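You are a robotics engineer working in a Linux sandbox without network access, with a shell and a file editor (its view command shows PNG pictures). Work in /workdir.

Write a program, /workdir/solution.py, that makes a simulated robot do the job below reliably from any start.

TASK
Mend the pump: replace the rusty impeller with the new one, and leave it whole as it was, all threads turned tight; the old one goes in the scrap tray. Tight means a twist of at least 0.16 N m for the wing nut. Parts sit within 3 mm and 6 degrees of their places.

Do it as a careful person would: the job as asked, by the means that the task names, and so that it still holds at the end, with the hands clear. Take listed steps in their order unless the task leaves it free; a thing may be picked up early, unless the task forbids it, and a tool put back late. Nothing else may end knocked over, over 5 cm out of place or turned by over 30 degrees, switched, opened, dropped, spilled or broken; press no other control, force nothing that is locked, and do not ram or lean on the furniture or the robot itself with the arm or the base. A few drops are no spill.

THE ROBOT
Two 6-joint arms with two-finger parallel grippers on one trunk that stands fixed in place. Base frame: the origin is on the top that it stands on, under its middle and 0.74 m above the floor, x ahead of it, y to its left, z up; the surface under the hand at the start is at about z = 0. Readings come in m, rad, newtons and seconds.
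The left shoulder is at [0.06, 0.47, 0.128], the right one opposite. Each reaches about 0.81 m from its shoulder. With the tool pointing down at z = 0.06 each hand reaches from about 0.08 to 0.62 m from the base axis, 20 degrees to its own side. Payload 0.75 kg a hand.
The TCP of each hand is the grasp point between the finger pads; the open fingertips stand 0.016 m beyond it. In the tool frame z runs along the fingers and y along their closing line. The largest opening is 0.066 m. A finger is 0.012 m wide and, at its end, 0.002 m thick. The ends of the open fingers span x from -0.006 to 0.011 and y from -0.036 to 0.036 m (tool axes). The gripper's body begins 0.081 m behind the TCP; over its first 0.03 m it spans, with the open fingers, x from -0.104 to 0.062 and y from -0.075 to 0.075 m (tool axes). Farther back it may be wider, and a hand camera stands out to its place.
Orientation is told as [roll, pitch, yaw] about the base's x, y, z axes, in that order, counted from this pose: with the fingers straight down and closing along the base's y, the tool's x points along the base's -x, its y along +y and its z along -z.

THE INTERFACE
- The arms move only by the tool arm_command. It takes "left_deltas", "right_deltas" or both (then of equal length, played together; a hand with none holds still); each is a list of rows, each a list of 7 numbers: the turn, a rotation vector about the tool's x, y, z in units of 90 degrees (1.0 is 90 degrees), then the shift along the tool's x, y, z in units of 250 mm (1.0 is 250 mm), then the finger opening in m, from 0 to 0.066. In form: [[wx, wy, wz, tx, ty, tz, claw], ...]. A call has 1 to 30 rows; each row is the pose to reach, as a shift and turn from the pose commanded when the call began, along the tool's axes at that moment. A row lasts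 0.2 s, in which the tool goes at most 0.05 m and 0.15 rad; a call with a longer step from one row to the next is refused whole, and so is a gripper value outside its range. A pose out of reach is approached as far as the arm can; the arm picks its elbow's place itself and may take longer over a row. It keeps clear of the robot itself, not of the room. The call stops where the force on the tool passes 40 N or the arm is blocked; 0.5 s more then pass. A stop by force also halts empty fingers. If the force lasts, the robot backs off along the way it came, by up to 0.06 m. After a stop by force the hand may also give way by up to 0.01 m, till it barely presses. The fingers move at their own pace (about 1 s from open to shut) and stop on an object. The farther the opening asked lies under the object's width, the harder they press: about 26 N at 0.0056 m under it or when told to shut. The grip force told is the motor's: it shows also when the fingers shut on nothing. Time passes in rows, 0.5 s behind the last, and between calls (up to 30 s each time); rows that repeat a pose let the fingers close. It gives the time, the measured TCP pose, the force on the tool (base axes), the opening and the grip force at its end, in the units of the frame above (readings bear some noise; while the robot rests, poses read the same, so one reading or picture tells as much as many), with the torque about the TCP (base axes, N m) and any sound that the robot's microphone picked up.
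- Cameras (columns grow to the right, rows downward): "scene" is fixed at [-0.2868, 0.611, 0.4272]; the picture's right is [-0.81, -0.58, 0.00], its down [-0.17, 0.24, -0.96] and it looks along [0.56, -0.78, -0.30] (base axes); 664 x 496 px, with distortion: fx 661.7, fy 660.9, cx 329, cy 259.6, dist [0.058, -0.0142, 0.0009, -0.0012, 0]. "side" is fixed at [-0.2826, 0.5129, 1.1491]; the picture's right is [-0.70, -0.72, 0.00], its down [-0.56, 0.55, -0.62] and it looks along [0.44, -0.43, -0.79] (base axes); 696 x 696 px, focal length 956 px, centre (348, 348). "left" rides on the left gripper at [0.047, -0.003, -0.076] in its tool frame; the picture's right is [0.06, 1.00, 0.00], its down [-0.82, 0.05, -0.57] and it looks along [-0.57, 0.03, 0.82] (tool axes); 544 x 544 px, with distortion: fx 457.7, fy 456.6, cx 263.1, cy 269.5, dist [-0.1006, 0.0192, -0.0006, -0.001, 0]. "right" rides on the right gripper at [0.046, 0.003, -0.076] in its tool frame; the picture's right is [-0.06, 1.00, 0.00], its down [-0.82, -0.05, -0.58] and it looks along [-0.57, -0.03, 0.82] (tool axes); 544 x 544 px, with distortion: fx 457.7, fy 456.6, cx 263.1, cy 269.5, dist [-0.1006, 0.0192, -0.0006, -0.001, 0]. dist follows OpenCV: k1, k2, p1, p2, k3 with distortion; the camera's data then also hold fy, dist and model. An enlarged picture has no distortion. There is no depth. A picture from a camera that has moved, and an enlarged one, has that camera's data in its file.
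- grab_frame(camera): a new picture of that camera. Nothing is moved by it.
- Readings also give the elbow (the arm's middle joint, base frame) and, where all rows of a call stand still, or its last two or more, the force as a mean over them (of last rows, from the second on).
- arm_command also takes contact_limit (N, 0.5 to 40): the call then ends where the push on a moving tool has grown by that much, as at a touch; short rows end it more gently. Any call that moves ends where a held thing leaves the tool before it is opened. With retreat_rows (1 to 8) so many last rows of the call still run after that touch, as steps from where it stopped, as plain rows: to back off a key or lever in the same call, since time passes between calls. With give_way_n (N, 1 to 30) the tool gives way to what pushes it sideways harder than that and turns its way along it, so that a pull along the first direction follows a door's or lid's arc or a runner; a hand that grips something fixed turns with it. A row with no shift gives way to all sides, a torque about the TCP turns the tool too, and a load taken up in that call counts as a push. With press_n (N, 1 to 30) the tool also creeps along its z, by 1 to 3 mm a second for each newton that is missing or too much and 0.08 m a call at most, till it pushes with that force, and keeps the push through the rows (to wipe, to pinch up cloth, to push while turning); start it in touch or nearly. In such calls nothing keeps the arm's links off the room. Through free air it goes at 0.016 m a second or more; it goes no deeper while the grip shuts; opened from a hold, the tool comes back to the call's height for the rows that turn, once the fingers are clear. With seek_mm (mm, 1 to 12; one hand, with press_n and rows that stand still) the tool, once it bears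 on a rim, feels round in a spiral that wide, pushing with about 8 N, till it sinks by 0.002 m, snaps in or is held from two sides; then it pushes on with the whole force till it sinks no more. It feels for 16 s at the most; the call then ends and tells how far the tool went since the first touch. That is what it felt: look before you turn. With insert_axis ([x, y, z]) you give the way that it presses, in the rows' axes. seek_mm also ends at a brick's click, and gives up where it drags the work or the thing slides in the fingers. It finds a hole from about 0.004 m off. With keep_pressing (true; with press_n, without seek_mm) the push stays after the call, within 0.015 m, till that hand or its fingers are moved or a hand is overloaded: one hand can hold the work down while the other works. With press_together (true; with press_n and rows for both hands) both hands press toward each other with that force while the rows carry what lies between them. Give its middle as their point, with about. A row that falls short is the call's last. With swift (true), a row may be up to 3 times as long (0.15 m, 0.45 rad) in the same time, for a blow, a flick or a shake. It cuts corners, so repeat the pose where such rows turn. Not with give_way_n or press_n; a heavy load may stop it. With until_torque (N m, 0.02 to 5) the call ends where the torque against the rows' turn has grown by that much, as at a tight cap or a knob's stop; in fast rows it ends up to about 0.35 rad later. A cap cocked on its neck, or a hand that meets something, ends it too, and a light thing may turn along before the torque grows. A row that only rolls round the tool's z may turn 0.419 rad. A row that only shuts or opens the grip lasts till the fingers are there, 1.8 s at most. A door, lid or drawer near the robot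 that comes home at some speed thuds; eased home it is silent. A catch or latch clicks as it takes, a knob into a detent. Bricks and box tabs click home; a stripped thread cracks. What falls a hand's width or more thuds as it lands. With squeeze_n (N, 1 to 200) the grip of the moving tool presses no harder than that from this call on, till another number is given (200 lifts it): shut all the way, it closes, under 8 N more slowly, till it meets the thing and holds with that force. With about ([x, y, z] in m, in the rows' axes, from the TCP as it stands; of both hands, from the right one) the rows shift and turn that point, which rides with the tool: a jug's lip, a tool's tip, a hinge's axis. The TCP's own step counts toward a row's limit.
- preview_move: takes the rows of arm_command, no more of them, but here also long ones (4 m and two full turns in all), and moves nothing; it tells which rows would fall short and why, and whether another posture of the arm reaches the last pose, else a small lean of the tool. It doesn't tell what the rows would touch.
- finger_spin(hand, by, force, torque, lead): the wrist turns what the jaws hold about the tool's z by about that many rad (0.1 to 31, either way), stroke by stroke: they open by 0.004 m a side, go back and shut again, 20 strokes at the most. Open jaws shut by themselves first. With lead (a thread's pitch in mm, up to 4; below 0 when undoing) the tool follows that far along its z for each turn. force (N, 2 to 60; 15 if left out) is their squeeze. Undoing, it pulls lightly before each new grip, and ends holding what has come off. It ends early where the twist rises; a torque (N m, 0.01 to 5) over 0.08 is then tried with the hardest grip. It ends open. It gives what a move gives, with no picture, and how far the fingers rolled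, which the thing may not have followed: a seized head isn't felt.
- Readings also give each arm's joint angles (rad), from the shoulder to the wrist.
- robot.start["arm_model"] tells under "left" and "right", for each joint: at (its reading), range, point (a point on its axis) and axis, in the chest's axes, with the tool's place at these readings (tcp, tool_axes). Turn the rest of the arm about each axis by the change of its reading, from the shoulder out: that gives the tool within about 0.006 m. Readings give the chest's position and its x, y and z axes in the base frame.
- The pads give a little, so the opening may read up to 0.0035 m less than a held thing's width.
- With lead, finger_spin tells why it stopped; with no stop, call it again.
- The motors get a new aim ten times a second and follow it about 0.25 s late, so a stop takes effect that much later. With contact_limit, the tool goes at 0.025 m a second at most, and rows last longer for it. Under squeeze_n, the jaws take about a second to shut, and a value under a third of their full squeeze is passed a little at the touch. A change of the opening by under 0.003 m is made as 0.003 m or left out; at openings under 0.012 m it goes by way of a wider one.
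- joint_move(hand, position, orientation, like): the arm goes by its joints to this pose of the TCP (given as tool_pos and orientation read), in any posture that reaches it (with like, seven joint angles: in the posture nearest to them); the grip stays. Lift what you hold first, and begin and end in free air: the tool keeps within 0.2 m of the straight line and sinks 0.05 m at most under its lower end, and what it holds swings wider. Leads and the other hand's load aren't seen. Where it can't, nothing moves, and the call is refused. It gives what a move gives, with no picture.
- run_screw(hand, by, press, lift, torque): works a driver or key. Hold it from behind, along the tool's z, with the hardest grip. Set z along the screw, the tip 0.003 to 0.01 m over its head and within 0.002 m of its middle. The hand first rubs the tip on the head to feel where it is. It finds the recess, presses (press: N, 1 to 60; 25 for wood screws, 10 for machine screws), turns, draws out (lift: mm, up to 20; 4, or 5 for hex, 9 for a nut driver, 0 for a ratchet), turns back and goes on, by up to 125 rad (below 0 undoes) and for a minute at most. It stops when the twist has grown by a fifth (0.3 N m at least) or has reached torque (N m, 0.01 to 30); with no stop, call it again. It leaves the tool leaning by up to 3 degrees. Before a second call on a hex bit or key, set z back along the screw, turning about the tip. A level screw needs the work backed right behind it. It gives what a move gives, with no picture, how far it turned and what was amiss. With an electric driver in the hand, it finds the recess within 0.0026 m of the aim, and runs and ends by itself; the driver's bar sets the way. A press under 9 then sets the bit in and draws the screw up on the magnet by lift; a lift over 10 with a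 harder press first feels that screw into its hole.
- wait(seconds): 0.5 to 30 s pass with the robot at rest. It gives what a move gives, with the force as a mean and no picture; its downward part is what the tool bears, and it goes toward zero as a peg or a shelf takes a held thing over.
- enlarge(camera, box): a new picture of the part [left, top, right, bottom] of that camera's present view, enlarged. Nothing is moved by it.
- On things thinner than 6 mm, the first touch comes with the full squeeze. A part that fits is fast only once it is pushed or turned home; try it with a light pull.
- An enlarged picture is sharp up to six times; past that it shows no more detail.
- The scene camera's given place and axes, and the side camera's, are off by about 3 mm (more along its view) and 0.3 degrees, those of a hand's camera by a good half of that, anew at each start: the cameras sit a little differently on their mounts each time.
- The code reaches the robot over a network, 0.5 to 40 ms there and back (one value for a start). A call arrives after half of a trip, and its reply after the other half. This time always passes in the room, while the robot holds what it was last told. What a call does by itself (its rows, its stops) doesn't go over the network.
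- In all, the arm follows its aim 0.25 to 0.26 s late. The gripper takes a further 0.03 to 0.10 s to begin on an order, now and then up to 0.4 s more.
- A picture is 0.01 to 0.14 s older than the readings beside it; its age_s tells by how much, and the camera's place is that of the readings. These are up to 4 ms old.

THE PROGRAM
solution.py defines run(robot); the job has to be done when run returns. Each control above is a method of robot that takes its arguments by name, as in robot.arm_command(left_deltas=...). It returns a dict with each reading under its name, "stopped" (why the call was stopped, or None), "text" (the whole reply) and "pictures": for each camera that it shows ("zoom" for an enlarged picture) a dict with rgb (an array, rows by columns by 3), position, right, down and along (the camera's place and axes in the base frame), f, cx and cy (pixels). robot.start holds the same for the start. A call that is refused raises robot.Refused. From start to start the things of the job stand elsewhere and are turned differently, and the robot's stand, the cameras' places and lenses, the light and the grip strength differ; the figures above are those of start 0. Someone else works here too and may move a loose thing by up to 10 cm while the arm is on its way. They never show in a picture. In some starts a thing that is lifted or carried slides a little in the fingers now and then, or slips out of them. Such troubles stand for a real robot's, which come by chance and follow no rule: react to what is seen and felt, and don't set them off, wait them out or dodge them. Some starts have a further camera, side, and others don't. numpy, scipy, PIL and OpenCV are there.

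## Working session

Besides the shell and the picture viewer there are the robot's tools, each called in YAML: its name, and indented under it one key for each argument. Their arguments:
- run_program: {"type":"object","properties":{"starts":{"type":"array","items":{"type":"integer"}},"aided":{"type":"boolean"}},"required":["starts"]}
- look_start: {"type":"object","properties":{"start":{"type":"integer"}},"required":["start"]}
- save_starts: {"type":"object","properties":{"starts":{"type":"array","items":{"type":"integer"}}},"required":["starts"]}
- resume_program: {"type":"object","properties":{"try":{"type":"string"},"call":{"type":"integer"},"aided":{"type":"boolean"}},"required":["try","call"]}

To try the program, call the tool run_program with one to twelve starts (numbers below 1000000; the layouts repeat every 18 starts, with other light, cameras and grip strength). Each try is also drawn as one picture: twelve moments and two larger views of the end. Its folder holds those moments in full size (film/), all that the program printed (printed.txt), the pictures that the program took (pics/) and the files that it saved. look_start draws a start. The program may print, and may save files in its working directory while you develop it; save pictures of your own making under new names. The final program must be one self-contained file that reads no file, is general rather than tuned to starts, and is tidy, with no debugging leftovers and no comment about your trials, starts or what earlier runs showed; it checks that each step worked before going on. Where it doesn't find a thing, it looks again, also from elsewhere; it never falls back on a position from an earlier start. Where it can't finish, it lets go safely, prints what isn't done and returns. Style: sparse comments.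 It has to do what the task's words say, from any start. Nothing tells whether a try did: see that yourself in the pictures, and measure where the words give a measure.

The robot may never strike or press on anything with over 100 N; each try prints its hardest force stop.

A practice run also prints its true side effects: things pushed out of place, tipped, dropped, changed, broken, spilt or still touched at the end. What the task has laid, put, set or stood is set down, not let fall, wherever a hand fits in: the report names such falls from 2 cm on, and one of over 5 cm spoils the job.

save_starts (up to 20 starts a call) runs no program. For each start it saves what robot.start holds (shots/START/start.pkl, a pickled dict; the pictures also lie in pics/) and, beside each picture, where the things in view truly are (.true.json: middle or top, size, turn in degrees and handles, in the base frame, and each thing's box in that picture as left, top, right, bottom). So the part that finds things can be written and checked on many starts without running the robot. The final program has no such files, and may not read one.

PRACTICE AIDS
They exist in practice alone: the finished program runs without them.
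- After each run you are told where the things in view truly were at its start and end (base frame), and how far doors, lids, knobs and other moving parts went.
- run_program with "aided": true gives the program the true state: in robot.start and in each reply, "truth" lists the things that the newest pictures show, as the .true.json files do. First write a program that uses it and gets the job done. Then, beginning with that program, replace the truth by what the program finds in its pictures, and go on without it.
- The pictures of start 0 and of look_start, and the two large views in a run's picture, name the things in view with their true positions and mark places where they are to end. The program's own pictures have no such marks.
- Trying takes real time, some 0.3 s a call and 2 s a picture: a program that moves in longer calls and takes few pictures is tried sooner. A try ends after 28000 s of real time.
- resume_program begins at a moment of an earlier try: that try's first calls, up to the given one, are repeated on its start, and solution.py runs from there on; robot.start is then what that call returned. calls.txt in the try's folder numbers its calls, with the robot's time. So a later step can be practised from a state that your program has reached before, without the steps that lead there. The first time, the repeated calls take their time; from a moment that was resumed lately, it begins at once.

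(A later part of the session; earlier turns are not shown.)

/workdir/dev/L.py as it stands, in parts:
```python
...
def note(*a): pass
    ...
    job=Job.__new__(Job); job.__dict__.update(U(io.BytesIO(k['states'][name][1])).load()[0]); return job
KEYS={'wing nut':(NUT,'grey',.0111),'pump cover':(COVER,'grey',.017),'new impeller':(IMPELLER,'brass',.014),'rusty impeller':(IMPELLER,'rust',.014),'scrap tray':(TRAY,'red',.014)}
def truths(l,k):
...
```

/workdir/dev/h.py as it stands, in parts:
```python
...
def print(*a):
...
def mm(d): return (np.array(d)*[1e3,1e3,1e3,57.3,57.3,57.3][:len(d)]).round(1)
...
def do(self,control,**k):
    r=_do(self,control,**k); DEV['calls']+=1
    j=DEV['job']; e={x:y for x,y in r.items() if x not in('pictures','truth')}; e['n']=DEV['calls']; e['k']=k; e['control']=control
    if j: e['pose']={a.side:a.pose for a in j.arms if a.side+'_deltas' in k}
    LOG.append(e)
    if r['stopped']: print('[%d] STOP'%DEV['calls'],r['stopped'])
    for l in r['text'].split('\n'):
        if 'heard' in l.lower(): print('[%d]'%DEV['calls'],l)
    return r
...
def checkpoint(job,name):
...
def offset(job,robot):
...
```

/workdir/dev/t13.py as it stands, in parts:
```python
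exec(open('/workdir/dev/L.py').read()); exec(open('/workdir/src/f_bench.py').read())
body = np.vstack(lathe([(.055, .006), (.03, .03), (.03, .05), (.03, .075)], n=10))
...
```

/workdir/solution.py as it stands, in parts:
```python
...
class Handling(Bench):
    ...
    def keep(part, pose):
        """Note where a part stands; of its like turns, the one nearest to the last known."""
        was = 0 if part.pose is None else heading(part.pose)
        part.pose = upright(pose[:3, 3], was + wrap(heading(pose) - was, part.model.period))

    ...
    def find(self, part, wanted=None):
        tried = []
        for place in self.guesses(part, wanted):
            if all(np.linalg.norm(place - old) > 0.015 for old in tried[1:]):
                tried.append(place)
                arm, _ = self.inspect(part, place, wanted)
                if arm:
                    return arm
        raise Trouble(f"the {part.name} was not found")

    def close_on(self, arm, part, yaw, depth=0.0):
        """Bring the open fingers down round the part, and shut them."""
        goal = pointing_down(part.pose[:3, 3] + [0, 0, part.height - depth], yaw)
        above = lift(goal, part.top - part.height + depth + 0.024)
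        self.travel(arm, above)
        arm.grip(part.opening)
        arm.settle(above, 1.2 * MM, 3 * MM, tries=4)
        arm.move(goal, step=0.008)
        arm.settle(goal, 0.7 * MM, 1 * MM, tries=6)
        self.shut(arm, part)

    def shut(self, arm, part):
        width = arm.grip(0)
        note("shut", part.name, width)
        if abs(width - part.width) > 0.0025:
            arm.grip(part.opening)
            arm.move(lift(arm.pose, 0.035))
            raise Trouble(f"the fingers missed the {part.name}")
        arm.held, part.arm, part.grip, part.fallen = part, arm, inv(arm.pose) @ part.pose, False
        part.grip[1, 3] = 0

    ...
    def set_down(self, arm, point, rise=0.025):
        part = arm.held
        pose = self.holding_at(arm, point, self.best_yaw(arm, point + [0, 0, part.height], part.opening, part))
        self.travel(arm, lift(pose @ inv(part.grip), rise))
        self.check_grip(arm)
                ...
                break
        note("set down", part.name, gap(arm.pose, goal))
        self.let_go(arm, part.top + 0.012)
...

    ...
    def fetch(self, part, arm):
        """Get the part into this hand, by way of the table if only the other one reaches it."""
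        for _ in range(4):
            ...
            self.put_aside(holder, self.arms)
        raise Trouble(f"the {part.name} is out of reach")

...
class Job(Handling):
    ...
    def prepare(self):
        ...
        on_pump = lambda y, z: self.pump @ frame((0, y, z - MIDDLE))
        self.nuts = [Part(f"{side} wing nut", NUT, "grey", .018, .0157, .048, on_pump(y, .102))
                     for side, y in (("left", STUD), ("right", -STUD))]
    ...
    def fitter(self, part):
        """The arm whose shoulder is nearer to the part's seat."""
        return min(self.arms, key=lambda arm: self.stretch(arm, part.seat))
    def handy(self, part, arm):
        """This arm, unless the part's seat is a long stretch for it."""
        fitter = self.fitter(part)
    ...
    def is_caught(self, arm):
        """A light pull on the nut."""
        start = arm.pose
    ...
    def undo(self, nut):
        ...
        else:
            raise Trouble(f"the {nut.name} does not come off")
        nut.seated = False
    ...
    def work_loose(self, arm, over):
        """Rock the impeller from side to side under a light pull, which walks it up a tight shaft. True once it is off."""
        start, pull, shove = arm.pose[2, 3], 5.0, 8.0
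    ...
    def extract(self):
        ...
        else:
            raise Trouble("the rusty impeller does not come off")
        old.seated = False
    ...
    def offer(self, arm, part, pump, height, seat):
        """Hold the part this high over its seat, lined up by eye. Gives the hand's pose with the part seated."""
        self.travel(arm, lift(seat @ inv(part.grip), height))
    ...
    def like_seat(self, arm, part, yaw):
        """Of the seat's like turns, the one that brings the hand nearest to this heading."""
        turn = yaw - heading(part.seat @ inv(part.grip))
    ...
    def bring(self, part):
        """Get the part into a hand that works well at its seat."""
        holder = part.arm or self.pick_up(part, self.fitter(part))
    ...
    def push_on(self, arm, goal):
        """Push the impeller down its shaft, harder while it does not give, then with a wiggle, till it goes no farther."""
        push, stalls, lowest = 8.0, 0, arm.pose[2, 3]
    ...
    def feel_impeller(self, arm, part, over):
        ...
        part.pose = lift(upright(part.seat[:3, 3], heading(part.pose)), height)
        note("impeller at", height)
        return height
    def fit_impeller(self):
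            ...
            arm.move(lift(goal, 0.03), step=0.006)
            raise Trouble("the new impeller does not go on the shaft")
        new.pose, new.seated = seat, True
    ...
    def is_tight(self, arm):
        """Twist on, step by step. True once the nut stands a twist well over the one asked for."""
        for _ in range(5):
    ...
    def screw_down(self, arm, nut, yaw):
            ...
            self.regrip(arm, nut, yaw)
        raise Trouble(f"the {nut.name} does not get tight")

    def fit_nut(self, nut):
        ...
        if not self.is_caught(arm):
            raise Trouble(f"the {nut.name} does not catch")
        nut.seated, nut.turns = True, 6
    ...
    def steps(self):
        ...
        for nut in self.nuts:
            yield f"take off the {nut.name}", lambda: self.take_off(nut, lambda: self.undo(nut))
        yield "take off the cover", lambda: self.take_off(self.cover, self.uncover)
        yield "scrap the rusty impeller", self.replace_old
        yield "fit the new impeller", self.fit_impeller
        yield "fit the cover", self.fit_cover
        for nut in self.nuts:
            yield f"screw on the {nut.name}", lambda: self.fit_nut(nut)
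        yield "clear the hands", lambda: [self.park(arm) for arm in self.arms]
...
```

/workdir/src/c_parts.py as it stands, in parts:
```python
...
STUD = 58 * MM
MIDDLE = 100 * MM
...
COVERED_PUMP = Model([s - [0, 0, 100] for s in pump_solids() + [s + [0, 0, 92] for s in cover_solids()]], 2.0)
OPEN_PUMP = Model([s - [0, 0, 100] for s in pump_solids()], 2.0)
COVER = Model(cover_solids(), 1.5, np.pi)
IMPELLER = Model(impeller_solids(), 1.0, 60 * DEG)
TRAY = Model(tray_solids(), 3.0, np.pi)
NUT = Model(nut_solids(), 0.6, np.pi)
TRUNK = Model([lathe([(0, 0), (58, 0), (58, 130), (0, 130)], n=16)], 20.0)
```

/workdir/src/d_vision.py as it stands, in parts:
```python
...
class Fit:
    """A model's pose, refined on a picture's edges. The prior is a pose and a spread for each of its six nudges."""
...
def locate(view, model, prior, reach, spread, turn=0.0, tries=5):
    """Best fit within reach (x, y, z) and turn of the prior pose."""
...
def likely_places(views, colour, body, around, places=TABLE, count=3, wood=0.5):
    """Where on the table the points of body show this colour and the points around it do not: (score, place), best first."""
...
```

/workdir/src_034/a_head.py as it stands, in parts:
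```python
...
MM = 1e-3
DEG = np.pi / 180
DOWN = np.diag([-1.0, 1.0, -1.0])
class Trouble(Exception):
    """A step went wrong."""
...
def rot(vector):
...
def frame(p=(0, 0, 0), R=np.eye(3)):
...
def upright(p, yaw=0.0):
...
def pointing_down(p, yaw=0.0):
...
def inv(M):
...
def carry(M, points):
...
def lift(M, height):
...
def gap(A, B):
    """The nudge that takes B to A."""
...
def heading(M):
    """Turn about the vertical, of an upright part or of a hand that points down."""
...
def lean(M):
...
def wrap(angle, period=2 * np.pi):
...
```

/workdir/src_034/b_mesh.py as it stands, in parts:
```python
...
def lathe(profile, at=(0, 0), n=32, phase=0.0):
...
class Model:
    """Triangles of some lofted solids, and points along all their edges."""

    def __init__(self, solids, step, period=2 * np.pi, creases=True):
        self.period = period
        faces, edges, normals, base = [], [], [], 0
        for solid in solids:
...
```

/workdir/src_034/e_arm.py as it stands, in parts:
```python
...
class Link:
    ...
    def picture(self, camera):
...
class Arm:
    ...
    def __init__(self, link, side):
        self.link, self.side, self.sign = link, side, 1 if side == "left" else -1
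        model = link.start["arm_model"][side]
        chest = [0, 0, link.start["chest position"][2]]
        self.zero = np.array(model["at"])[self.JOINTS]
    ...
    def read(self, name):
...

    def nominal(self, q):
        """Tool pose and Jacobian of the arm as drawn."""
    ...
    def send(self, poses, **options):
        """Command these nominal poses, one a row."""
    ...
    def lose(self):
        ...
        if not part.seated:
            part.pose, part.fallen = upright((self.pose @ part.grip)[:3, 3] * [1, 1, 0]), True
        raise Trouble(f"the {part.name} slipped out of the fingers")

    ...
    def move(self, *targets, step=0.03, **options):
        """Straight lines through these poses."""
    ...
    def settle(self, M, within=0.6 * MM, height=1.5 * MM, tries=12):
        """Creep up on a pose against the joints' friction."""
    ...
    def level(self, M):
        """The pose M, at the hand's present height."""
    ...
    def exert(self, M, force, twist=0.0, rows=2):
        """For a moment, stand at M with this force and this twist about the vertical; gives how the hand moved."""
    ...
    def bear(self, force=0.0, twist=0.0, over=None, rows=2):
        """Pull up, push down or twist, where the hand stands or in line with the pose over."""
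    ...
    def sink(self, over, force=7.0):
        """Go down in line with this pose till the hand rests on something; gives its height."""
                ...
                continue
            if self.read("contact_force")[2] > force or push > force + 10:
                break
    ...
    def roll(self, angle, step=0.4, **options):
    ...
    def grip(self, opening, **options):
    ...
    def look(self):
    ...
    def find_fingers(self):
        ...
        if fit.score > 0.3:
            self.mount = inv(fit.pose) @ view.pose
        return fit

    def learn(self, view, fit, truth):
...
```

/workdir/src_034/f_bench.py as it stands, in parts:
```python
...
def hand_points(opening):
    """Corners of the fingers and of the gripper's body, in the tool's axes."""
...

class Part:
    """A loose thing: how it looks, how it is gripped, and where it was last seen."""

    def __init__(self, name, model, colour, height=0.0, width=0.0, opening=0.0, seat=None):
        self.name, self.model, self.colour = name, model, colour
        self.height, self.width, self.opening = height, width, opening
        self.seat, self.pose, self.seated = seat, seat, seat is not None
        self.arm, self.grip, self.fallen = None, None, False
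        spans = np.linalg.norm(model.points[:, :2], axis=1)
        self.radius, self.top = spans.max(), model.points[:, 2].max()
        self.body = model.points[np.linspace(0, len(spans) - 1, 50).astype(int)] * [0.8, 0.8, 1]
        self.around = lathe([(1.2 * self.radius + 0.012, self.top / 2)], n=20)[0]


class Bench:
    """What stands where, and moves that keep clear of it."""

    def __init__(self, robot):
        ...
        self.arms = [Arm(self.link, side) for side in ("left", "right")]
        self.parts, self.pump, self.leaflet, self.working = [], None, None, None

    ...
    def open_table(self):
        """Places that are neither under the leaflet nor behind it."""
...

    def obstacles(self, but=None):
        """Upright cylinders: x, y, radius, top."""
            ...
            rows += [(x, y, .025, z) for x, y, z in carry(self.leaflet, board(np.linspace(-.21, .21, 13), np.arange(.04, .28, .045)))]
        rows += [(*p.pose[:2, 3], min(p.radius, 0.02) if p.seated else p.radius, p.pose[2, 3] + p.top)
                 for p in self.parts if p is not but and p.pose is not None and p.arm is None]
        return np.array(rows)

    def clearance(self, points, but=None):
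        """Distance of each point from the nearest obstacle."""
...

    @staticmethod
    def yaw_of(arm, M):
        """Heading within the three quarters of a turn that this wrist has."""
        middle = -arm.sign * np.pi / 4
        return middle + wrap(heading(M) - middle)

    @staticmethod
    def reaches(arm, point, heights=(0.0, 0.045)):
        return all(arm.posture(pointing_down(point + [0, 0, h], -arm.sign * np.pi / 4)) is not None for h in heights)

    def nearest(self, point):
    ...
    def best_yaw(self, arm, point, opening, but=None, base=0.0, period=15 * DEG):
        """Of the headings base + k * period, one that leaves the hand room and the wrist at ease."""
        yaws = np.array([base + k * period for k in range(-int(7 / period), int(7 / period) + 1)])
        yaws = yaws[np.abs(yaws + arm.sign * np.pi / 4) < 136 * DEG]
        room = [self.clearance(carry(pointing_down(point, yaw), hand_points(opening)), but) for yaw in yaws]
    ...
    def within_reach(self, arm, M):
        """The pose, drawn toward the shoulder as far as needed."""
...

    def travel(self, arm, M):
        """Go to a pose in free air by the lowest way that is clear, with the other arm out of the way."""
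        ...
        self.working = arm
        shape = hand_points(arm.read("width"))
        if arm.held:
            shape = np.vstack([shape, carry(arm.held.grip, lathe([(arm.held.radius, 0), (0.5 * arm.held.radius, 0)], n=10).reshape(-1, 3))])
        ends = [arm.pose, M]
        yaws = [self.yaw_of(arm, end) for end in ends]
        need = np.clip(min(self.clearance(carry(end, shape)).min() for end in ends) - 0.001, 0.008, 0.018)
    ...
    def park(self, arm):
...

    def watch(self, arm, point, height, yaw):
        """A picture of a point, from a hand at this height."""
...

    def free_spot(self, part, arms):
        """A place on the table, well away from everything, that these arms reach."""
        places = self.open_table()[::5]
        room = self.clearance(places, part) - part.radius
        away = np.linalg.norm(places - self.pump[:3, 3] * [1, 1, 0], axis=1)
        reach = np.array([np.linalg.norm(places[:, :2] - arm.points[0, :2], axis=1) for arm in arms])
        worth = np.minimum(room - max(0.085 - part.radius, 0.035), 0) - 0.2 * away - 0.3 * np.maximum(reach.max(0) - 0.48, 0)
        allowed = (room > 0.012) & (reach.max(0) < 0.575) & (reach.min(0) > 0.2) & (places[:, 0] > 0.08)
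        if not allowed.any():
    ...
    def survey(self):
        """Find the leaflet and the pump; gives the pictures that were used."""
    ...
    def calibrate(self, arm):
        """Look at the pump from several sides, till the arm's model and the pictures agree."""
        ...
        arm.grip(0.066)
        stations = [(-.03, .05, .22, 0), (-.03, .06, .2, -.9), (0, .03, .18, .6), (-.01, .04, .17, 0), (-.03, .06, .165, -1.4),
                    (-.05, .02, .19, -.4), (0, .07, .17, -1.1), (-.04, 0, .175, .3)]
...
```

View /workdir/v/a.png

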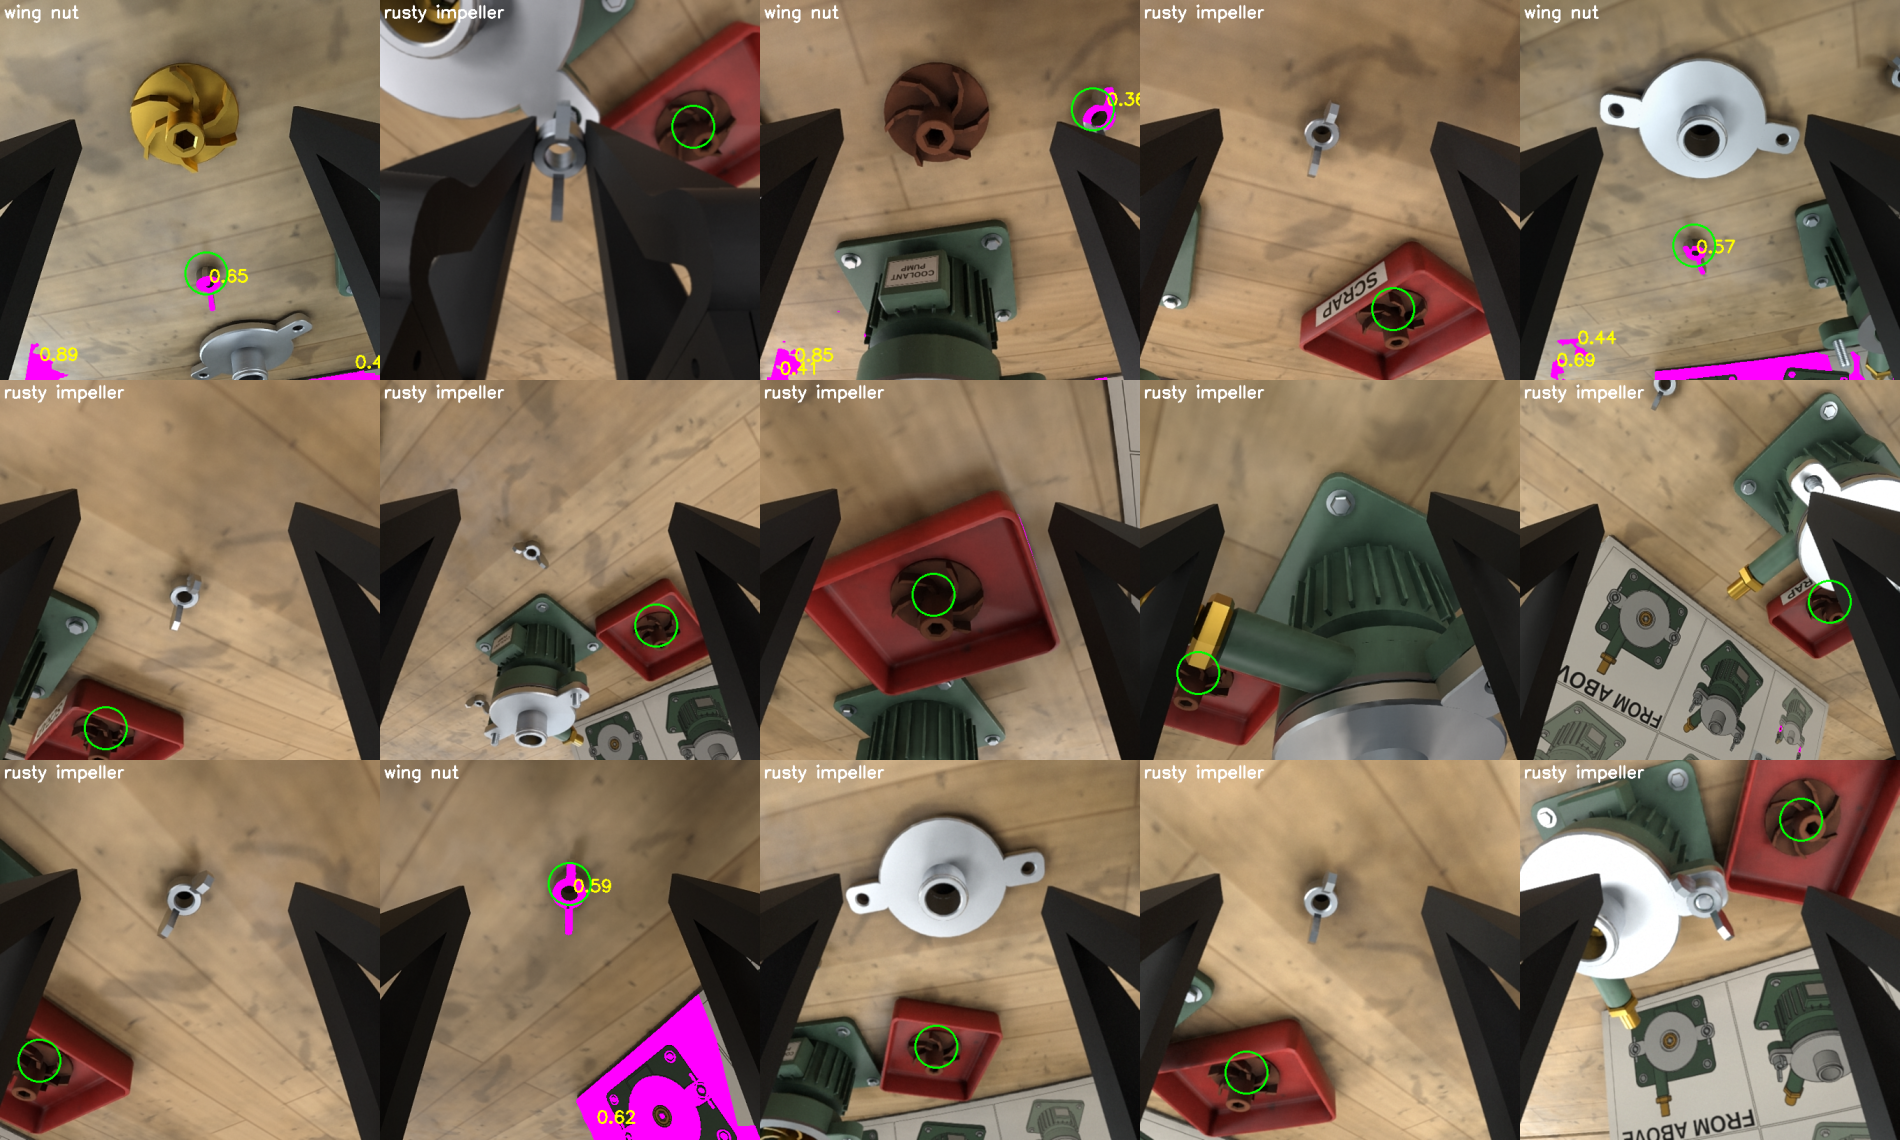

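```bash
cd /workdir; python3 - <<'E'
s=open('src/e_arm.py').read()
s=s.replace('''        model = link.start["arm_model"][side]
''','''        self.middle = -self.sign * np.pi / 4
        model = link.start["arm_model"][side]
''')
s=s.replace('''    def nominal(self, q):''','''    def yaw(self, M=None):
        """Heading of the hand, counted within the range of this wrist."""
        return self.middle + wrap(heading(self.pose if M is None else M) - self.middle)

    def nominal(self, q):''')
s=s.replace('''            part.pose, part.fallen = upright((self.pose @ part.grip)[:3, 3] * [1, 1, 0]), True
''','''            part.pose, part.fallen = self.pose @ part.grip, True
''')
s=s.replace('''            self.mount = inv(fit.pose) @ view.pose
        return fit
''','''            self.mount = inv(fit.pose) @ view.pose
''')
s=s.rstrip('\n')+'\n'
open('src/e_arm.py','w').write(s)

s=open('src/f_bench.py').read()
s='\n\n'+s.lstrip('\n')
a=s.index("class Part:"); b=s.index("class Bench:")
s=s[:a]+'''class Part:
    """A loose thing: how it looks, how it is gripped, and where it was last seen."""

    def __init__(self, name, model, colour, height, width=0.0, opening=0.036):
        self.name, self.model, self.colour = name, model, colour
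        self.height, self.width, self.opening = height, width, opening
        self.seat = self.pose = self.arm = self.grip = None
        self.seated = self.fallen = False
        self.turns = self.thread = 0.0
        spans = np.linalg.norm(model.points[:, :2], axis=1)
        self.radius, self.top = spans.max(), model.points[:, 2].max()
        self.body = model.points[np.linspace(0, len(spans) - 1, 50).astype(int)] * [0.8, 0.8, 1]
        self.around = lathe([(1.2 * self.radius + 0.012, self.top / 2)], n=20)[0]


'''+s[b:]
s=s.replace('''    def obstacles(self, but=None):''','''    def standing(self, but=None):
        """The parts whose places are known."""
        return [p for p in self.parts if p is not but and p.pose is not None and p.arm is None and not p.fallen]

    def obstacles(self, but=None):''')
s=s.replace('''        rows += [(*p.pose[:2, 3], min(p.radius, 0.02) if p.seated else p.radius, p.pose[2, 3] + p.top)
                 for p in self.parts if p is not but and p.pose is not None and p.arm is None]
''','''        rows += [(*p.pose[:2, 3], min(p.radius, 0.02) if p.seated else p.radius, p.pose[2, 3] + p.top) for p in self.standing(but)]
''')
a=s.index("    @staticmethod\n    def yaw_of"); b=s.index("    @staticmethod\n    def reaches")
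s=s[:a]+s[b:]
s=s.replace("-arm.sign * np.pi / 4)) is not None","arm.middle)) is not None").replace("np.abs(yaws + arm.sign * np.pi / 4)","np.abs(yaws - arm.middle)")
s=s.replace("[self.yaw_of(arm, end) for end in ends]","[arm.yaw(end) for end in ends]")
a=s.index("    def watch("); b=s.index("    def free_spot")
s=s[:a]+'''    def look(self, arm, but=None):
        view = arm.look()
        view.blockers += [(OPEN_PUMP, self.pump), (TRUNK, np.eye(4))]
        view.blockers += [(p.model, p.pose) for p in self.standing(but) if p.model is not TRAY]
        return view

    def watch(self, arm, point, height, yaw, but=None):
        """A picture of a point, from a hand at this height or as much higher as there is room."""
        if arm.held is None and arm.opening < 0.06:
            arm.grip(0.066)
        for height in np.arange(height, 0.3, 0.01):
            back = 0.4 * (height - point[2]) * rot([0, 0, yaw])[:, 0]
            M = self.within_reach(arm, pointing_down(point * [1, 1, 0] - back + [0, 0, height], yaw))
            if self.clearance(carry(M, self.shape(arm))).min() > 0.012:
                break
        self.travel(arm, M)
        return self.look(arm, but)

'''+s[b:]
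a=s.index("        shape = hand_points(arm.read(\"width\"))"); b=s.index("        ends = [arm.pose, M]")
s=s[:a]+"        shape = self.shape(arm)\n"+s[b:]
s=s.replace('''    def travel(self, arm, M):''','''    @staticmethod
    def shape(arm):
        """Outer points of the hand and of what it holds."""
        points = hand_points(arm.read("width"))
        if arm.held:
            underside = lathe([(arm.held.radius, 0), (0.5 * arm.held.radius, 0)], n=10).reshape(-1, 3)
            points = np.vstack([points, carry(arm.held.grip, underside)])
        return points

    def travel(self, arm, M):''')
s=s.replace('''        stations = [(-.03''','''        arm.errors, arm.sightings = np.zeros(24), []
        stations = [(-.03''')
open('src/f_bench.py','w').write(s.rstrip('\n')+'\n')
E
cat > src/g_hand.py <<'E'


# ---------------------------------------------------------------- finding, picking up, setting down

class Handling(Bench):
    # Spreads of a part's pose: on the table; in the fingers, as gripped and after sliding (tool axes).
    STANDING = [.01, .01, .0012, .004, .004, 1]
    GRIPPED = [.0015, .0007, .002, .015, .015, .2]
    SLID = [.003, .0007, .005, .03, .15, .2]

    def __init__(self, robot):
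        super().__init__(robot)
        self.tray = Part("scrap tray", TRAY, "red", .03)

    def in_tray(self, point):
        return self.tray.pose is not None and np.all(np.abs(carry(inv(self.tray.pose), point)[:2]) < (0.055, 0.045))

    def floor(self, part, place):
        """This place, at the height of what a part stands on there."""
        on_plate = np.all(np.abs(carry(inv(self.pump), place)[:2]) < (0.056, 0.062))
        return np.r_[place[:2], 0.006 * on_plate + 0.004 * (part is not self.tray and self.in_tray(place))]

    def hints(self, views, part):
        """Places where the part's colour shows, the likeliest first."""
        places = self.open_table()
        places = places[(np.linalg.norm(places, axis=1) > 0.07) & (np.linalg.norm(places[:, :2] - self.pump[:2, 3], axis=1) > 0.055)]
        found = likely_places(views, part.colour, part.body, part.around, places, 4, 0.3)
        if part.pose is not None:
            found.sort(key=lambda f: max(np.linalg.norm(f[1][:2] - part.pose[:2, 3]) - 0.11, 0) - 0.2 * f[0])
        return [place for _, place in found]

    def arm_for(self, point, wanted=None):
        for arm in [wanted or self.nearest(point)] + self.arms:
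            if self.reaches(arm, point):
                return arm
        return self.nearest(point)

    def recognise(self, view, part, place, reach):
        """The part's pose, if it shows within reach of this place."""
        fit = locate(view, part.model, upright(self.floor(part, place)), (reach, reach, 0), self.STANDING, np.pi)
        note("inspect", part.name, fit, upright(place))
        return fit.pose if fit.score > part.model.plain and fit.share > 0.4 else None

    def spot(self, view, part, place):
        """The part's pose, at this place or else where its colour shows nearby."""
        pose = self.recognise(view, part, place, 0.01)
        if pose is None:
            for hint in self.hints([view], part):
                if pose is None and np.linalg.norm(hint[:2] - place[:2]) < 0.14:
                    pose = self.recognise(view, part, hint, 0.012 + 0.3 * part.radius)
        return pose

    def inspect(self, part, place, wanted=None):
        """Look for the part from close above this place. Gives the arm that saw it."""
        for _ in range(3):
            point = place * [1, 1, 0] + [0, 0, part.height]
            arm = self.arm_for(point, wanted)
            view = self.watch(arm, point, 0.05 + 1.2 * part.radius, self.best_yaw(arm, point, part.opening, part), part)
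            pose = self.spot(view, part, place)
            if pose is None:
                break
            self.keep(part, pose)
            if np.linalg.norm(pose[:2, 3] - place[:2]) < 0.02:
                return arm
            place = pose[:3, 3]
        return None

    @staticmethod
    def keep(part, pose):
        """Note where a part stands; of its like turns, the one nearest to the last known."""
        was = 0 if part.pose is None else heading(part.pose)
        part.pose, part.fallen = upright(pose[:3, 3], was + wrap(heading(pose) - was, part.model.period)), False

    def guesses(self, part, wanted):
        """Where to look: where it was, then where its colour shows from above that place, then all over the table."""
        stations = [(arm, np.array([x, y * arm.sign, 0]), -0.8) for arm in self.arms for x, y in ((.17, .1), (.2, .3), (.4, .3), (.4, .1))]
        if part.pose is not None:
            place = part.pose[:3, 3] * [1, 1, 0]
            yield place
            stations = [(self.arm_for(place, wanted), place, yaw) for yaw in (0, -1.5)] + stations
        for arm, point, yaw in stations:
            yield from self.hints([self.watch(arm, point, 0.2, yaw * arm.sign, part)], part)[:2]

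    def find(self, part, wanted=None):
        tried = []
        for place in self.guesses(part, wanted):
            if all(np.linalg.norm(place - old) > 0.015 for old in tried[1:]):
                tried.append(place)
                arm = self.inspect(part, place, wanted)
                if arm:
                    return arm
        raise Trouble(f"the {part.name} was not found")

    def close_on(self, arm, part, yaw):
        """Bring the open fingers down round the part, and shut them."""
        above = pointing_down(part.pose[:3, 3] + [0, 0, part.top + 0.024], yaw)
        self.travel(arm, above)
        arm.grip(part.opening)
        arm.settle(above, 1.2 * MM, 3 * MM, tries=4)
        if not part.seated:
            fit = locate(self.look(arm, part), part.model, part.pose, (.004, .004, 0), self.STANDING, 0.1)
            note("last look", part.name, fit, part.pose)
            if fit.score < 0.8 * part.model.plain:
                raise Trouble(f"the {part.name} is no longer where it was")
            self.keep(part, fit.pose)
        goal = pointing_down(part.pose[:3, 3] + [0, 0, part.height], yaw)
        if not arm.move(goal, step=0.008):
            raise Trouble(f"the fingers were stopped above the {part.name}")
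        arm.settle(goal, 0.7 * MM, 1 * MM, tries=6)
        self.shut(arm, part)

    def shut(self, arm, part):
        width = arm.grip(0)
        note("shut", part.name, width)
        if abs(width - part.width) > 0.0025:
            arm.grip(part.opening)
            raise Trouble(f"the fingers missed the {part.name}")
        arm.held, part.arm, part.grip = part, arm, inv(arm.pose) @ part.pose
        part.grip[1, 3] = 0

    def let_go(self, arm, rise=0.04):
        arm.bear()
        part = arm.held
        part.pose, part.arm, arm.held = arm.pose @ part.grip, None, None
        arm.grip(part.opening)
        if rise:
            arm.move(lift(arm.pose, rise), step=0.012)

    def check_grip(self, arm):
        """See how the part sits in the fingers now. Gives the picture, and whether the part showed."""
        part, view, tool = arm.held, arm.look(), arm.pose
        prior = view.blockers.pop()[1]
        axes = np.kron(np.eye(2), np.abs(tool[:3, :3]))
        firm = locate(view, part.model, prior, (.002, .002, 0), axes @ self.GRIPPED, 0.25)
        slid = locate(view, part.model, prior, (.004, .004, .008), axes @ self.SLID, 0.25)
        fit = slid if slid.score > 1.15 * firm.score else firm
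        note("grip" if fit is firm else "grip SLID %.2f" % firm.score, part.name, fit, prior)
        shows = fit.score > 0.8 * part.model.plain
        if shows:
            part.grip = inv(tool) @ fit.pose
        view.blockers.append((part.model, tool @ part.grip))
        return view, shows

    def pick_up(self, part, wanted=None):
        arm = self.find(part, wanted)
        point = part.pose[:3, 3] + [0, 0, part.height]
        turns = (heading(part.pose), np.pi) if part.model is NUT else ()
        self.close_on(arm, part, self.best_yaw(arm, point, part.opening, part, *turns))
        arm.move(lift(arm.pose, 0.02), step=0.01)
        self.check_grip(arm)
        return arm

    def hover(self, arm, point, rise):
        """Hold the part upright above this point. Gives its pose once it stands there, and a picture."""
        part = arm.held
        yaw = self.best_yaw(arm, point + [0, 0, part.height], part.opening, part)
        pose = upright(point, yaw + heading(pointing_down((0, 0, 0)) @ part.grip))
        self.travel(arm, lift(pose @ inv(part.grip), rise))
        return pose, self.check_grip(arm)[0]

    def set_down(self, arm, pose):
        part = arm.held
        goal = pose @ inv(part.grip)
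        arm.move(lift(goal, 0.006), lift(goal, -0.002), step=0.006)
        for _ in range(8):
            if arm.bear(-6)[2] > -0.6 * MM:
                break
        note("set down", part.name, gap(arm.pose, goal))
        if arm.pose[2, 3] > goal[2, 3] + 0.008:
            raise Trouble(f"something lies under the {part.name}")
        self.let_go(arm, part.top + 0.012)
        part.pose = upright((*part.pose[:2, 3], pose[2, 3]), heading(part.pose))

    def put_aside(self, arm, arms=None):
        spot = self.free_spot(arm.held, arms or [arm])
        self.shunned.append(spot)
        self.set_down(arm, self.hover(arm, spot, 0.025)[0])
        self.shunned.pop()

    def fetch(self, part, arm):
        """Get the part into this hand, by way of the table if only the other one reaches it."""
        for _ in range(4):
            holder = part.arm or self.pick_up(part, arm)
            if holder is arm:
                return
            self.put_aside(holder, self.arms)
        raise Trouble(f"the {part.name} is out of reach")

    def recover(self):
        """Let go of whatever is fast to the pump, and lift the hand clear."""
        arm = self.working
        if arm and arm.held and arm.held.seated:
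            self.let_go(arm)
        elif arm:
            arm.move(lift(arm.pose, 0.04 if arm.pose[2, 3] < 0.17 else 0), step=0.01)
E
cat > src/h_job.py <<'E'


# ---------------------------------------------------------------- the job

class Job(Handling):
    PITCH = 1.25 * MM
    TIGHT = 0.5  # N m as read, which includes the wrist's own friction
    ON_VANES = 26.5 * MM

    def __init__(self, robot):
        super().__init__(robot)
        self.nuts = [Part(f"{side} wing nut", NUT, "grey", .018, .0157, .048) for side in ("left", "right")]
        self.cover = Part("cover", COVER, "grey", .029, .0291, .05)
        self.old = Part("rusty impeller", IMPELLER, "rust", .029, .0173, .034)
        self.new = Part("new impeller", IMPELLER, "brass", .029, .0175)
        self.parts = self.nuts + [self.cover, self.old, self.new, self.tray]

    def prepare(self):
        views = self.survey()
        for part, y, z in zip(self.parts, (STUD, -STUD, 0, 0), (.102, .102, .092, .08)):
            part.pose = part.seat = self.pump @ frame((0, y, z - MIDDLE))
            part.seated = True
        self.new.seat = self.old.seat
        for part in (self.tray, self.new):
            part.pose = next((upright(place) for place in self.hints(views, part)), None)
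        for arm in self.arms:
            self.calibrate(arm)

    @staticmethod
    def stretch(arm, M):
        return np.linalg.norm(arm.points[0, :2] - M[:2, 3])

    def fitter(self, part):
        """The arm whose shoulder is nearer to the part's seat."""
        return min(self.arms, key=lambda arm: self.stretch(arm, part.seat))

    def handy(self, part, arm):
        """This arm, unless the part's seat is a long stretch for it."""
        fitter = self.fitter(part)
        return arm if self.stretch(arm, part.seat) < max(self.stretch(fitter, part.seat), 0.52) + 0.02 else fitter

    def look_at_seat(self, arm, part, rise):
        """The part's pose on its seat, where it may stand up to rise higher or lower than thought."""
        for yaw in (-0.3, -1.2):
            view = self.watch(arm, part.pose[:3, 3] + [0, 0, 0.01], part.pose[2, 3] + 0.055 + 0.6 * part.radius, yaw * arm.sign, part)
            if part.model is not IMPELLER:
                del view.blockers[1:]
            prior = upright((*part.seat[:2, 3], part.pose[2, 3]))
            fit = locate(view, part.model, prior, (.001, .001, rise), [.0007, .0007, rise, .03, .03, 1], np.pi)
            note("seat", part.name, fit, part.seat)
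            if fit.score > 0.8 * part.model.plain:
                return fit.pose
        if part.pose[2, 3] > part.seat[2, 3] + 0.005:
            part.seated, part.fallen = False, True
        raise Trouble(f"the {part.name} does not show on its seat")

    # ------------------------------------------------------------ wing nuts

    def nut_pose(self, nut, yaw):
        return upright(nut.seat[:3, 3] + [0, 0, max(nut.turns, 0) * self.PITCH], yaw)

    def take_hold(self, arm, nut):
        yaw = arm.middle + wrap(heading(self.look_at_seat(arm, nut, 0.002)) - arm.middle, np.pi)
        nut.pose = self.nut_pose(nut, yaw)
        self.close_on(arm, nut, yaw)

    def stroke(self, arm, nut, way, **options):
        """Turn the nut to the end of the wrist's half turn; way is 1 to undo, -1 to tighten. False if a twist ends it."""
        start = arm.yaw()
        free = arm.roll(start - arm.middle - way * np.pi / 2, **options)
        nut.turns += (arm.yaw() - start) / (2 * np.pi)
        nut.pose = self.nut_pose(nut, arm.yaw())
        return free

    def regrip(self, arm, nut, way):
        yaw = arm.yaw() - way * np.pi
        self.let_go(arm, 0)
        nut.pose = self.nut_pose(nut, yaw)
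        arm.roll(way * np.pi)
        arm.settle(pointing_down(nut.pose[:3, 3] + [0, 0, nut.height], yaw), 0.8 * MM, 1 * MM, tries=3)
        self.shut(arm, nut)

    @staticmethod
    def is_caught(arm):
        """A light pull on the nut."""
        rise = arm.bear(11, rows=3)[2]
        note("pull", rise)
        if rise < 2.5 * MM:
            arm.bear()
        return rise < 2.5 * MM

    def undo(self, nut):
        arm = self.fitter(nut)
        self.take_hold(arm, nut)
        while nut.turns < 12:
            self.stroke(arm, nut, 1)
            if nut.turns > 4.4 and not self.is_caught(arm):
                nut.seated, nut.thread = False, nut.turns
                note("turns", nut.turns)
                arm.move(lift(arm.pose, 0.015), step=0.006)
                self.check_grip(arm)
                return
            self.regrip(arm, nut, 1)
        raise Trouble(f"the {nut.name} does not come off")

    def start_nut(self, nut):
        arm = self.bring(nut)
        seat = nut.seat @ upright((0, 0, 0), arm.middle + np.pi / 2 - heading(nut.seat @ inv(nut.grip)))
        goal = self.offer(arm, nut, COVERED_PUMP, 0.015, seat)
        height = arm.sink(goal) - goal[2, 3]
        note("on stud", height, gap(arm.pose, goal))
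        if height > 10.7 * MM:
            raise Trouble(f"the {nut.name} does not go on its stud")
        arm.bear(-5, over=goal)
        nut.seated, nut.turns = True, nut.thread
        self.stroke(arm, nut, -1)
        if not self.is_caught(arm):
            nut.seated = False
            raise Trouble(f"the {nut.name} does not catch")
        return arm

    def is_tight(self, arm):
        """Twist on, step by step. True once the nut stands a twist well over the one asked for."""
        for _ in range(9):
            arm.send([arm.command @ upright((0, 0, 0), 0.04)] * 3)
            twist = arm.read("torque")[2]
            note("twist", twist, heading(arm.pose) / DEG)
            if twist > self.TIGHT:
                return True
        return False

    def screw_on(self, nut):
        if nut.seated:
            arm = self.fitter(nut)
            self.take_hold(arm, nut)
        else:
            arm = self.start_nut(nut)
            self.regrip(arm, nut, -1)
        for _ in range(30):
            if self.stroke(arm, nut, -1, step=0.4 if nut.turns > 2.5 else 0.2, until_torque=0.25):
                self.regrip(arm, nut, -1)
            elif self.is_tight(arm):
                break
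        else:
            raise Trouble(f"the {nut.name} does not get tight")
        note("tight at", nut.turns)
        self.let_go(arm)
        if nut.turns > 1.8:
            self.undo(nut)
            raise Trouble(f"the {nut.name} jams before it is down")
        nut.turns, nut.pose = 0.0, upright(nut.seat[:3, 3], heading(nut.pose))

    # ------------------------------------------------------------ putting parts on

    def bring(self, part):
        """Get the part into a hand that works well at its seat."""
        holder = part.arm or self.pick_up(part, self.fitter(part))
        arm = self.handy(part, holder)
        self.fetch(part, arm)
        return arm

    @staticmethod
    def like_seat(part, yaw):
        """Of the seat's like turns, the one that brings the hand nearest to this heading."""
        turn = yaw - heading(part.seat @ inv(part.grip))
        return part.seat @ upright((0, 0, 0), turn - wrap(turn, part.model.period))

    def offer(self, arm, part, pump, height, seat):
        """Hold the part this high over its seat, lined up by eye. Gives the hand's pose with the part seated."""
        self.travel(arm, lift(seat @ inv(part.grip), height))
        for _ in range(3):
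            view, shows = self.check_grip(arm)
            held = inv(part.grip)
            if not shows or lean(DOWN @ held[:3, :3]) > 0.1 or np.linalg.norm(held[:2, 3]) > 0.003 or held[2, 3] > part.height + 0.008:
                self.put_aside(arm)
                raise Trouble(f"the {part.name} sits badly in the fingers")
            fit = Fit(view, pump, self.pump, self.pump, [.001] * 3 + [.004] * 3)
            note("pump", "pump", fit, self.pump)
            goal = (fit.pose if fit.score > 0.25 else self.pump) @ inv(self.pump) @ seat @ held
            miss = gap(lift(goal, height), arm.pose)
            arm.settle(lift(goal, height), 0.4 * MM)
            if np.abs(miss * [1, 1, 0.5, .03, .03, .03]).max() < 1.5 * MM:
                break
        return goal

    # ------------------------------------------------------------ cover

    def uncover(self, cover):
        arm = self.fitter(cover)
        self.close_on(arm, cover, self.best_yaw(arm, cover.seat[:3, 3] + [0, 0, cover.height], cover.opening))
        cover.seated = False
        arm.move(lift(arm.pose, 0.035), step=0.005)
        self.check_grip(arm)

    def fit_cover(self):
        cover = self.cover
        if not cover.seated:
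            arm = self.bring(cover)
            awkward = abs(arm.yaw(cover.seat @ inv(cover.grip)) - arm.middle) > 2
            seat = self.like_seat(cover, -0.3 * arm.sign) if awkward else cover.seat
            goal = self.offer(arm, cover, OPEN_PUMP, 0.024, seat)
            arm.move(lift(goal, 0.015), step=0.003)
            height = arm.sink(goal, 10) - goal[2, 3]
            note("cover", height, gap(arm.pose, goal))
            if height > 1.8 * MM:
                raise Trouble("the cover does not go down on the housing")
            self.let_go(arm)
            cover.pose, cover.seated = seat, True
        miss = gap(self.look_at_seat(self.working or self.fitter(cover), cover, 0.004), cover.pose)
        if np.linalg.norm(miss[3:5]) > 2.5 * DEG and np.linalg.norm(miss[3:]) < 1:
            self.uncover(cover)
            raise Trouble("the cover lies askew")

    # ------------------------------------------------------------ impellers

    def feel_impeller(self, arm, part, over):
        """Rest the open fingers on the vanes. Gives the impeller's height above its seat."""
        if arm.held:
            arm.bear(over=over)
            part.arm = arm.held = None
            arm.grip(0.026)
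        height = arm.sink(over) - part.seat[2, 3] - self.ON_VANES
        part.pose = lift(upright(part.seat[:3, 3], heading(part.pose)), height)
        note("impeller at", height)
        return height

    def reach_in(self, arm, part, over):
        """Bring the open fingers down round the hub of the impeller on the shaft."""
        height = self.look_at_seat(arm, part, 0.006)[2, 3] - part.seat[2, 3]
        self.travel(arm, lift(over, height + 0.03))
        arm.grip(0.026)
        arm.settle(lift(over, height + 0.03), 1 * MM, 3 * MM, tries=4)
        arm.move(lift(over, height + 0.002), step=0.008)

    def work_loose(self, arm, over, rise):
        """Rock the impeller from side to side under a light pull, which walks it up a tight shaft. True once it is off."""
        start, pull, shove = arm.pose[2, 3], 5.0, 8.0
        for side in (1, -1) * 14:
            gain = arm.exert(arm.level(over) @ frame(R=rot([0.065 * side, 0, 0])), shove * side * over[:3, 1] + [0, 0, pull])[2]
            pull = np.clip(pull + np.clip(0.5 - gain / MM, -1, 0.4), 2, 14)
            shove *= np.clip(24 / (np.linalg.norm(arm.read("contact_force")[:2]) + 1), 0.9, 1.03)
            if arm.pose[2, 3] - start > rise:
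                break
        note("rocked", arm.pose[2, 3] - start, gap(arm.pose, over), pull, shove)
        for _ in range(8):
            if arm.pose[2, 3] > over[2, 3] + 0.024:
                return True
            if arm.bear(max(pull, 7) + 3, over=over)[2] < 1.5 * MM:
                break
        return False

    def extract(self, old):
        arm = self.handy(old, self.arm_for(self.tray.pose[:3, 3]))
        away = old.seat[:2, 3] - arm.points[0, :2]
        over = pointing_down(old.seat[:3, 3] + [0, 0, old.height], np.arctan2(away[1], away[0]) + arm.sign * np.pi / 2)
        self.reach_in(arm, old, over)
        for _ in range(20):
            height = self.feel_impeller(arm, old, over)
            self.shut(arm, old)
            if self.work_loose(arm, over, 5.5 * MM if height < 9 * MM else 9 * MM):
                old.seated = False
                arm.move(lift(over, 0.035), step=0.006)
                old.grip[2, 3] += 2 * MM
                self.check_grip(arm)
                return
        raise Trouble("the rusty impeller does not come off")

    def scrap(self):
        old, tray = self.old, self.tray
        if old.seated:
            self.extract(old)
        for _ in range(5):
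            if old.arm is None:
                self.find(old, self.find(tray))
                if self.in_tray(old.pose[:3, 3]):
                    return
            arm = self.arm_for(tray.pose[:3, 3])
            self.fetch(old, arm)
            if self.find(tray, arm) is arm:
                pose, view = self.hover(arm, self.floor(old, tray.pose[:3, 3]), 0.035)
                fit = locate(view, TRAY, tray.pose, (.004, .004, 0), self.STANDING, 0.05)
                note("tray", tray.name, fit, tray.pose)
                if fit.score > TRAY.plain:
                    self.set_down(arm, pose)
        raise Trouble("the rusty impeller is not in the scrap tray")

    def push_on(self, arm, goal):
        """Push the impeller down its shaft, harder while it does not give, then with a wiggle, till it goes no farther."""
        push, stalls, lowest = 8.0, 0, arm.pose[2, 3]
        for side in (1, -1) * 40:
            entering = lowest - goal[2, 3] > 13.5 * MM
            wiggle = np.array([0, 0, 0.03 * stalls] if entering else [0.015 * min(stalls, 4), 0, 0]) * side
            arm.exert(arm.level(goal) @ frame(R=rot(wiggle)), (0, 0, -push))
            force = arm.read("contact_force")[2]
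            if arm.stopped:
                push, stalls = push - 5, stalls + 1
            elif arm.pose[2, 3] < lowest - 0.3 * MM:
                lowest, stalls = arm.pose[2, 3], stalls * (not entering) // 2
            elif force < (14 if entering else 28) and push < 36:
                push += 3
            else:
                stalls += 1
            if stalls > (0 if lowest < goal[2, 3] + 0.5 * MM else 7):
                break
        note("pushed", arm.pose[2, 3] - goal[2, 3], push, force, stalls)
        return lowest - goal[2, 3]

    def fit_impeller(self):
        new = self.new
        if new.seated:
            arm = self.fitter(new)
            goal = pointing_down(new.seat[:3, 3] + [0, 0, new.height], -0.3 * arm.sign)
            self.reach_in(arm, new, goal)
        else:
            arm = self.bring(new)
            seat = self.like_seat(new, -0.3 * arm.sign)
            goal = self.offer(arm, new, OPEN_PUMP, 0.022, seat)
            if self.push_on(arm, goal) > 12 * MM:
                raise Trouble("the new impeller does not go on the shaft")
            new.pose, new.seated = seat, True
        for _ in range(6):
            if self.feel_impeller(arm, new, goal) < 1.7 * MM:
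                arm.move(lift(goal, 0.035), step=0.012)
                return
            self.shut(arm, new)
            self.push_on(arm, lift(goal, new.seat[2, 3] + self.ON_VANES - goal[2, 3]))
        raise Trouble("the new impeller does not go home")

    # ------------------------------------------------------------ the order of things

    def take_off(self, part, unseat):
        if part.seated:
            unseat(part)
        if part.arm or part.fallen:
            self.put_aside(part.arm or self.pick_up(part))

    def clear_hands(self):
        for arm in self.arms:
            if arm.held:
                self.put_aside(arm)
            self.park(arm)

    def steps(self):
        return [("find the pump", self.prepare),
                *[(f"find the {part.name}", self.find, part) for part in (self.new, self.tray)],
                *[(f"take off the {nut.name}", self.take_off, nut, self.undo) for nut in self.nuts],
                ("take off the cover", self.take_off, self.cover, self.uncover),
                ("put the rusty impeller in the scrap tray", self.scrap),
                ("fit the new impeller", self.fit_impeller),
                ("fit the cover", self.fit_cover),
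                *[(f"screw on the {nut.name}", self.screw_on, nut) for nut in self.nuts],
                *[(f"check that the {nut.name} is tight", self.screw_on, nut) for nut in self.nuts],
                ("check the scrap tray", self.scrap)]

    def attempt(self, name, step, *arguments, tries=7):
        for k in range(tries):
            try:
                if k:
                    self.recover()
                step(*arguments)
                return True
            except (Trouble, self.link.robot.Refused) as trouble:
                print(f"While trying to {name}: {trouble}")
        return False
E
cat > src/i_run.py <<'E'


def run(robot):
    job = Job(robot)
    steps = job.steps()
    while steps and job.attempt(*steps[0]):
        steps.pop(0)
    if steps:
        job.attempt("let go", job.recover, tries=2)
    if not job.attempt("clear the hands", job.clear_hands, tries=3):
        steps.append(("clear the hands",))
    print("Not done: " + "; ".join(step[0] for step in steps) if steps else "The pump is mended.")
E
python3 - <<'E'
s=open('/workdir/src/f_bench.py').read()
s=s.replace('''self.parts, self.pump, self.leaflet, self.working = [], None, None, None''','''self.parts, self.shunned = [], []
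        self.pump = self.leaflet = self.working = None''')
s=s.replace('''        room = self.clearance(places, part) - part.radius
''','''        room = self.clearance(places, part)
        for spot in self.shunned:
            room = np.minimum(room, np.linalg.norm(places - spot, axis=1) - 0.02)
        room -= part.radius
''')
open('/workdir/src/f_bench.py','w').write(s)
s=open('/workdir/src/c_parts.py').read()
s=s.replace('''    """Triangles of some lofted solids, and points along all their edges."""

    def __init__(self, solids, step, period=2 * np.pi, creases=True):
        self.period = period
''','''    """Triangles of some lofted solids, and points along all their edges. From a fit's score of plain on, the thing is there."""

    def __init__(self, solids, step, period=2 * np.pi, plain=0.27, creases=True):
        self.period, self.plain = period, plain
''').replace("1.0, 60 * DEG)","1.0, 60 * DEG, 0.21)")
open('/workdir/src/c_parts.py','w').write(s)
E
grep -n "plain" src/b_mesh.py src/c_parts.py; cat mk.sh
```

```text
#!/bin/bash
cd /workdir; cat src/[a-h]_*.py "$@" > solution.py; python3 -m py_compile solution.py
```

```bash
cd /workdir; python3 - <<'E'
s=open('src/b_mesh.py').read()
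s=s.replace('''    """Triangles of some lofted solids, and points along all their edges."""

    def __init__(self, solids, step, period=2 * np.pi, creases=True):
        self.period = period
''','''    """Triangles of some lofted solids, and points along all their edges. A fit that scores over plain shows the thing."""

    def __init__(self, solids, step, period=2 * np.pi, plain=0.27, creases=True):
        self.period, self.plain = period, plain
''')
open('src/b_mesh.py','w').write(s)
s=open('src/h_job.py').read()
a=s.index("    def fit_cover(self):"); b=s.index("    # ------------------------------------------------------------ impellers")
s=s[:a]+'''    def fit_cover(self):
        cover = self.cover
        arm = self.bring(cover)
        awkward = abs(arm.yaw(cover.seat @ inv(cover.grip)) - arm.middle) > 2
        seat = self.like_seat(cover, -0.3 * arm.sign) if awkward else cover.seat
        goal = self.offer(arm, cover, OPEN_PUMP, 0.024, seat)
        arm.move(lift(goal, 0.015), step=0.003)
        height = arm.sink(goal, 10) - goal[2, 3]
        note("cover", height, gap(arm.pose, goal))
        if height > 1.8 * MM:
            raise Trouble("the cover does not go down on the housing")
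        self.let_go(arm)
        cover.pose, cover.seated = seat, True

'''+s[b:]
open('src/h_job.py','w').write(s)
s=open('dev/h.py').read()
s=s.replace("if r['stopped']: print(","if r['stopped']: (note if 'torque grew' in r['stopped'] else print)(")
s=s.replace("'STOP',r['stopped'])","'STOP',r['stopped'][:70])").replace("STOP'%DEV['calls'],r['stopped'])","STOP'%DEV['calls'],r['stopped'][:70])")
open('dev/h.py','w').write(s)
E
cat > dev/full.py <<'E'
_recover=Job.recover
def recover(self):
    checkpoint(self,'t%d'%DEV['calls'])
    if any(p.fallen for p in self.parts):
        for p in self.parts:
            if p.fallen: print('fell',p.name,'at',mm(p.pose[:3,3]),'pump',mm(self.pump[:3,3]))
    _recover(self)
Job.recover=recover
def go(job,first=0):
    for i,s in enumerate(job.steps()):
        if i<first: continue
        if not job.attempt(*s,tries=5): print('FAILED',s[0]); return
        if i==0: offset(job,job.link.robot)
        checkpoint(job,'s%d'%i)
    job.clear_hands(); print('done',DEV['calls'],job.link.now['time_s'])
@guarded
def run(robot):
    job=DEV['job']=Job(robot); go(job)
E
./mk.sh dev/h.py dev/full.py; python3 -m pyflakes solution.py 2>/dev/null | head
```

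```text
(no output)
```

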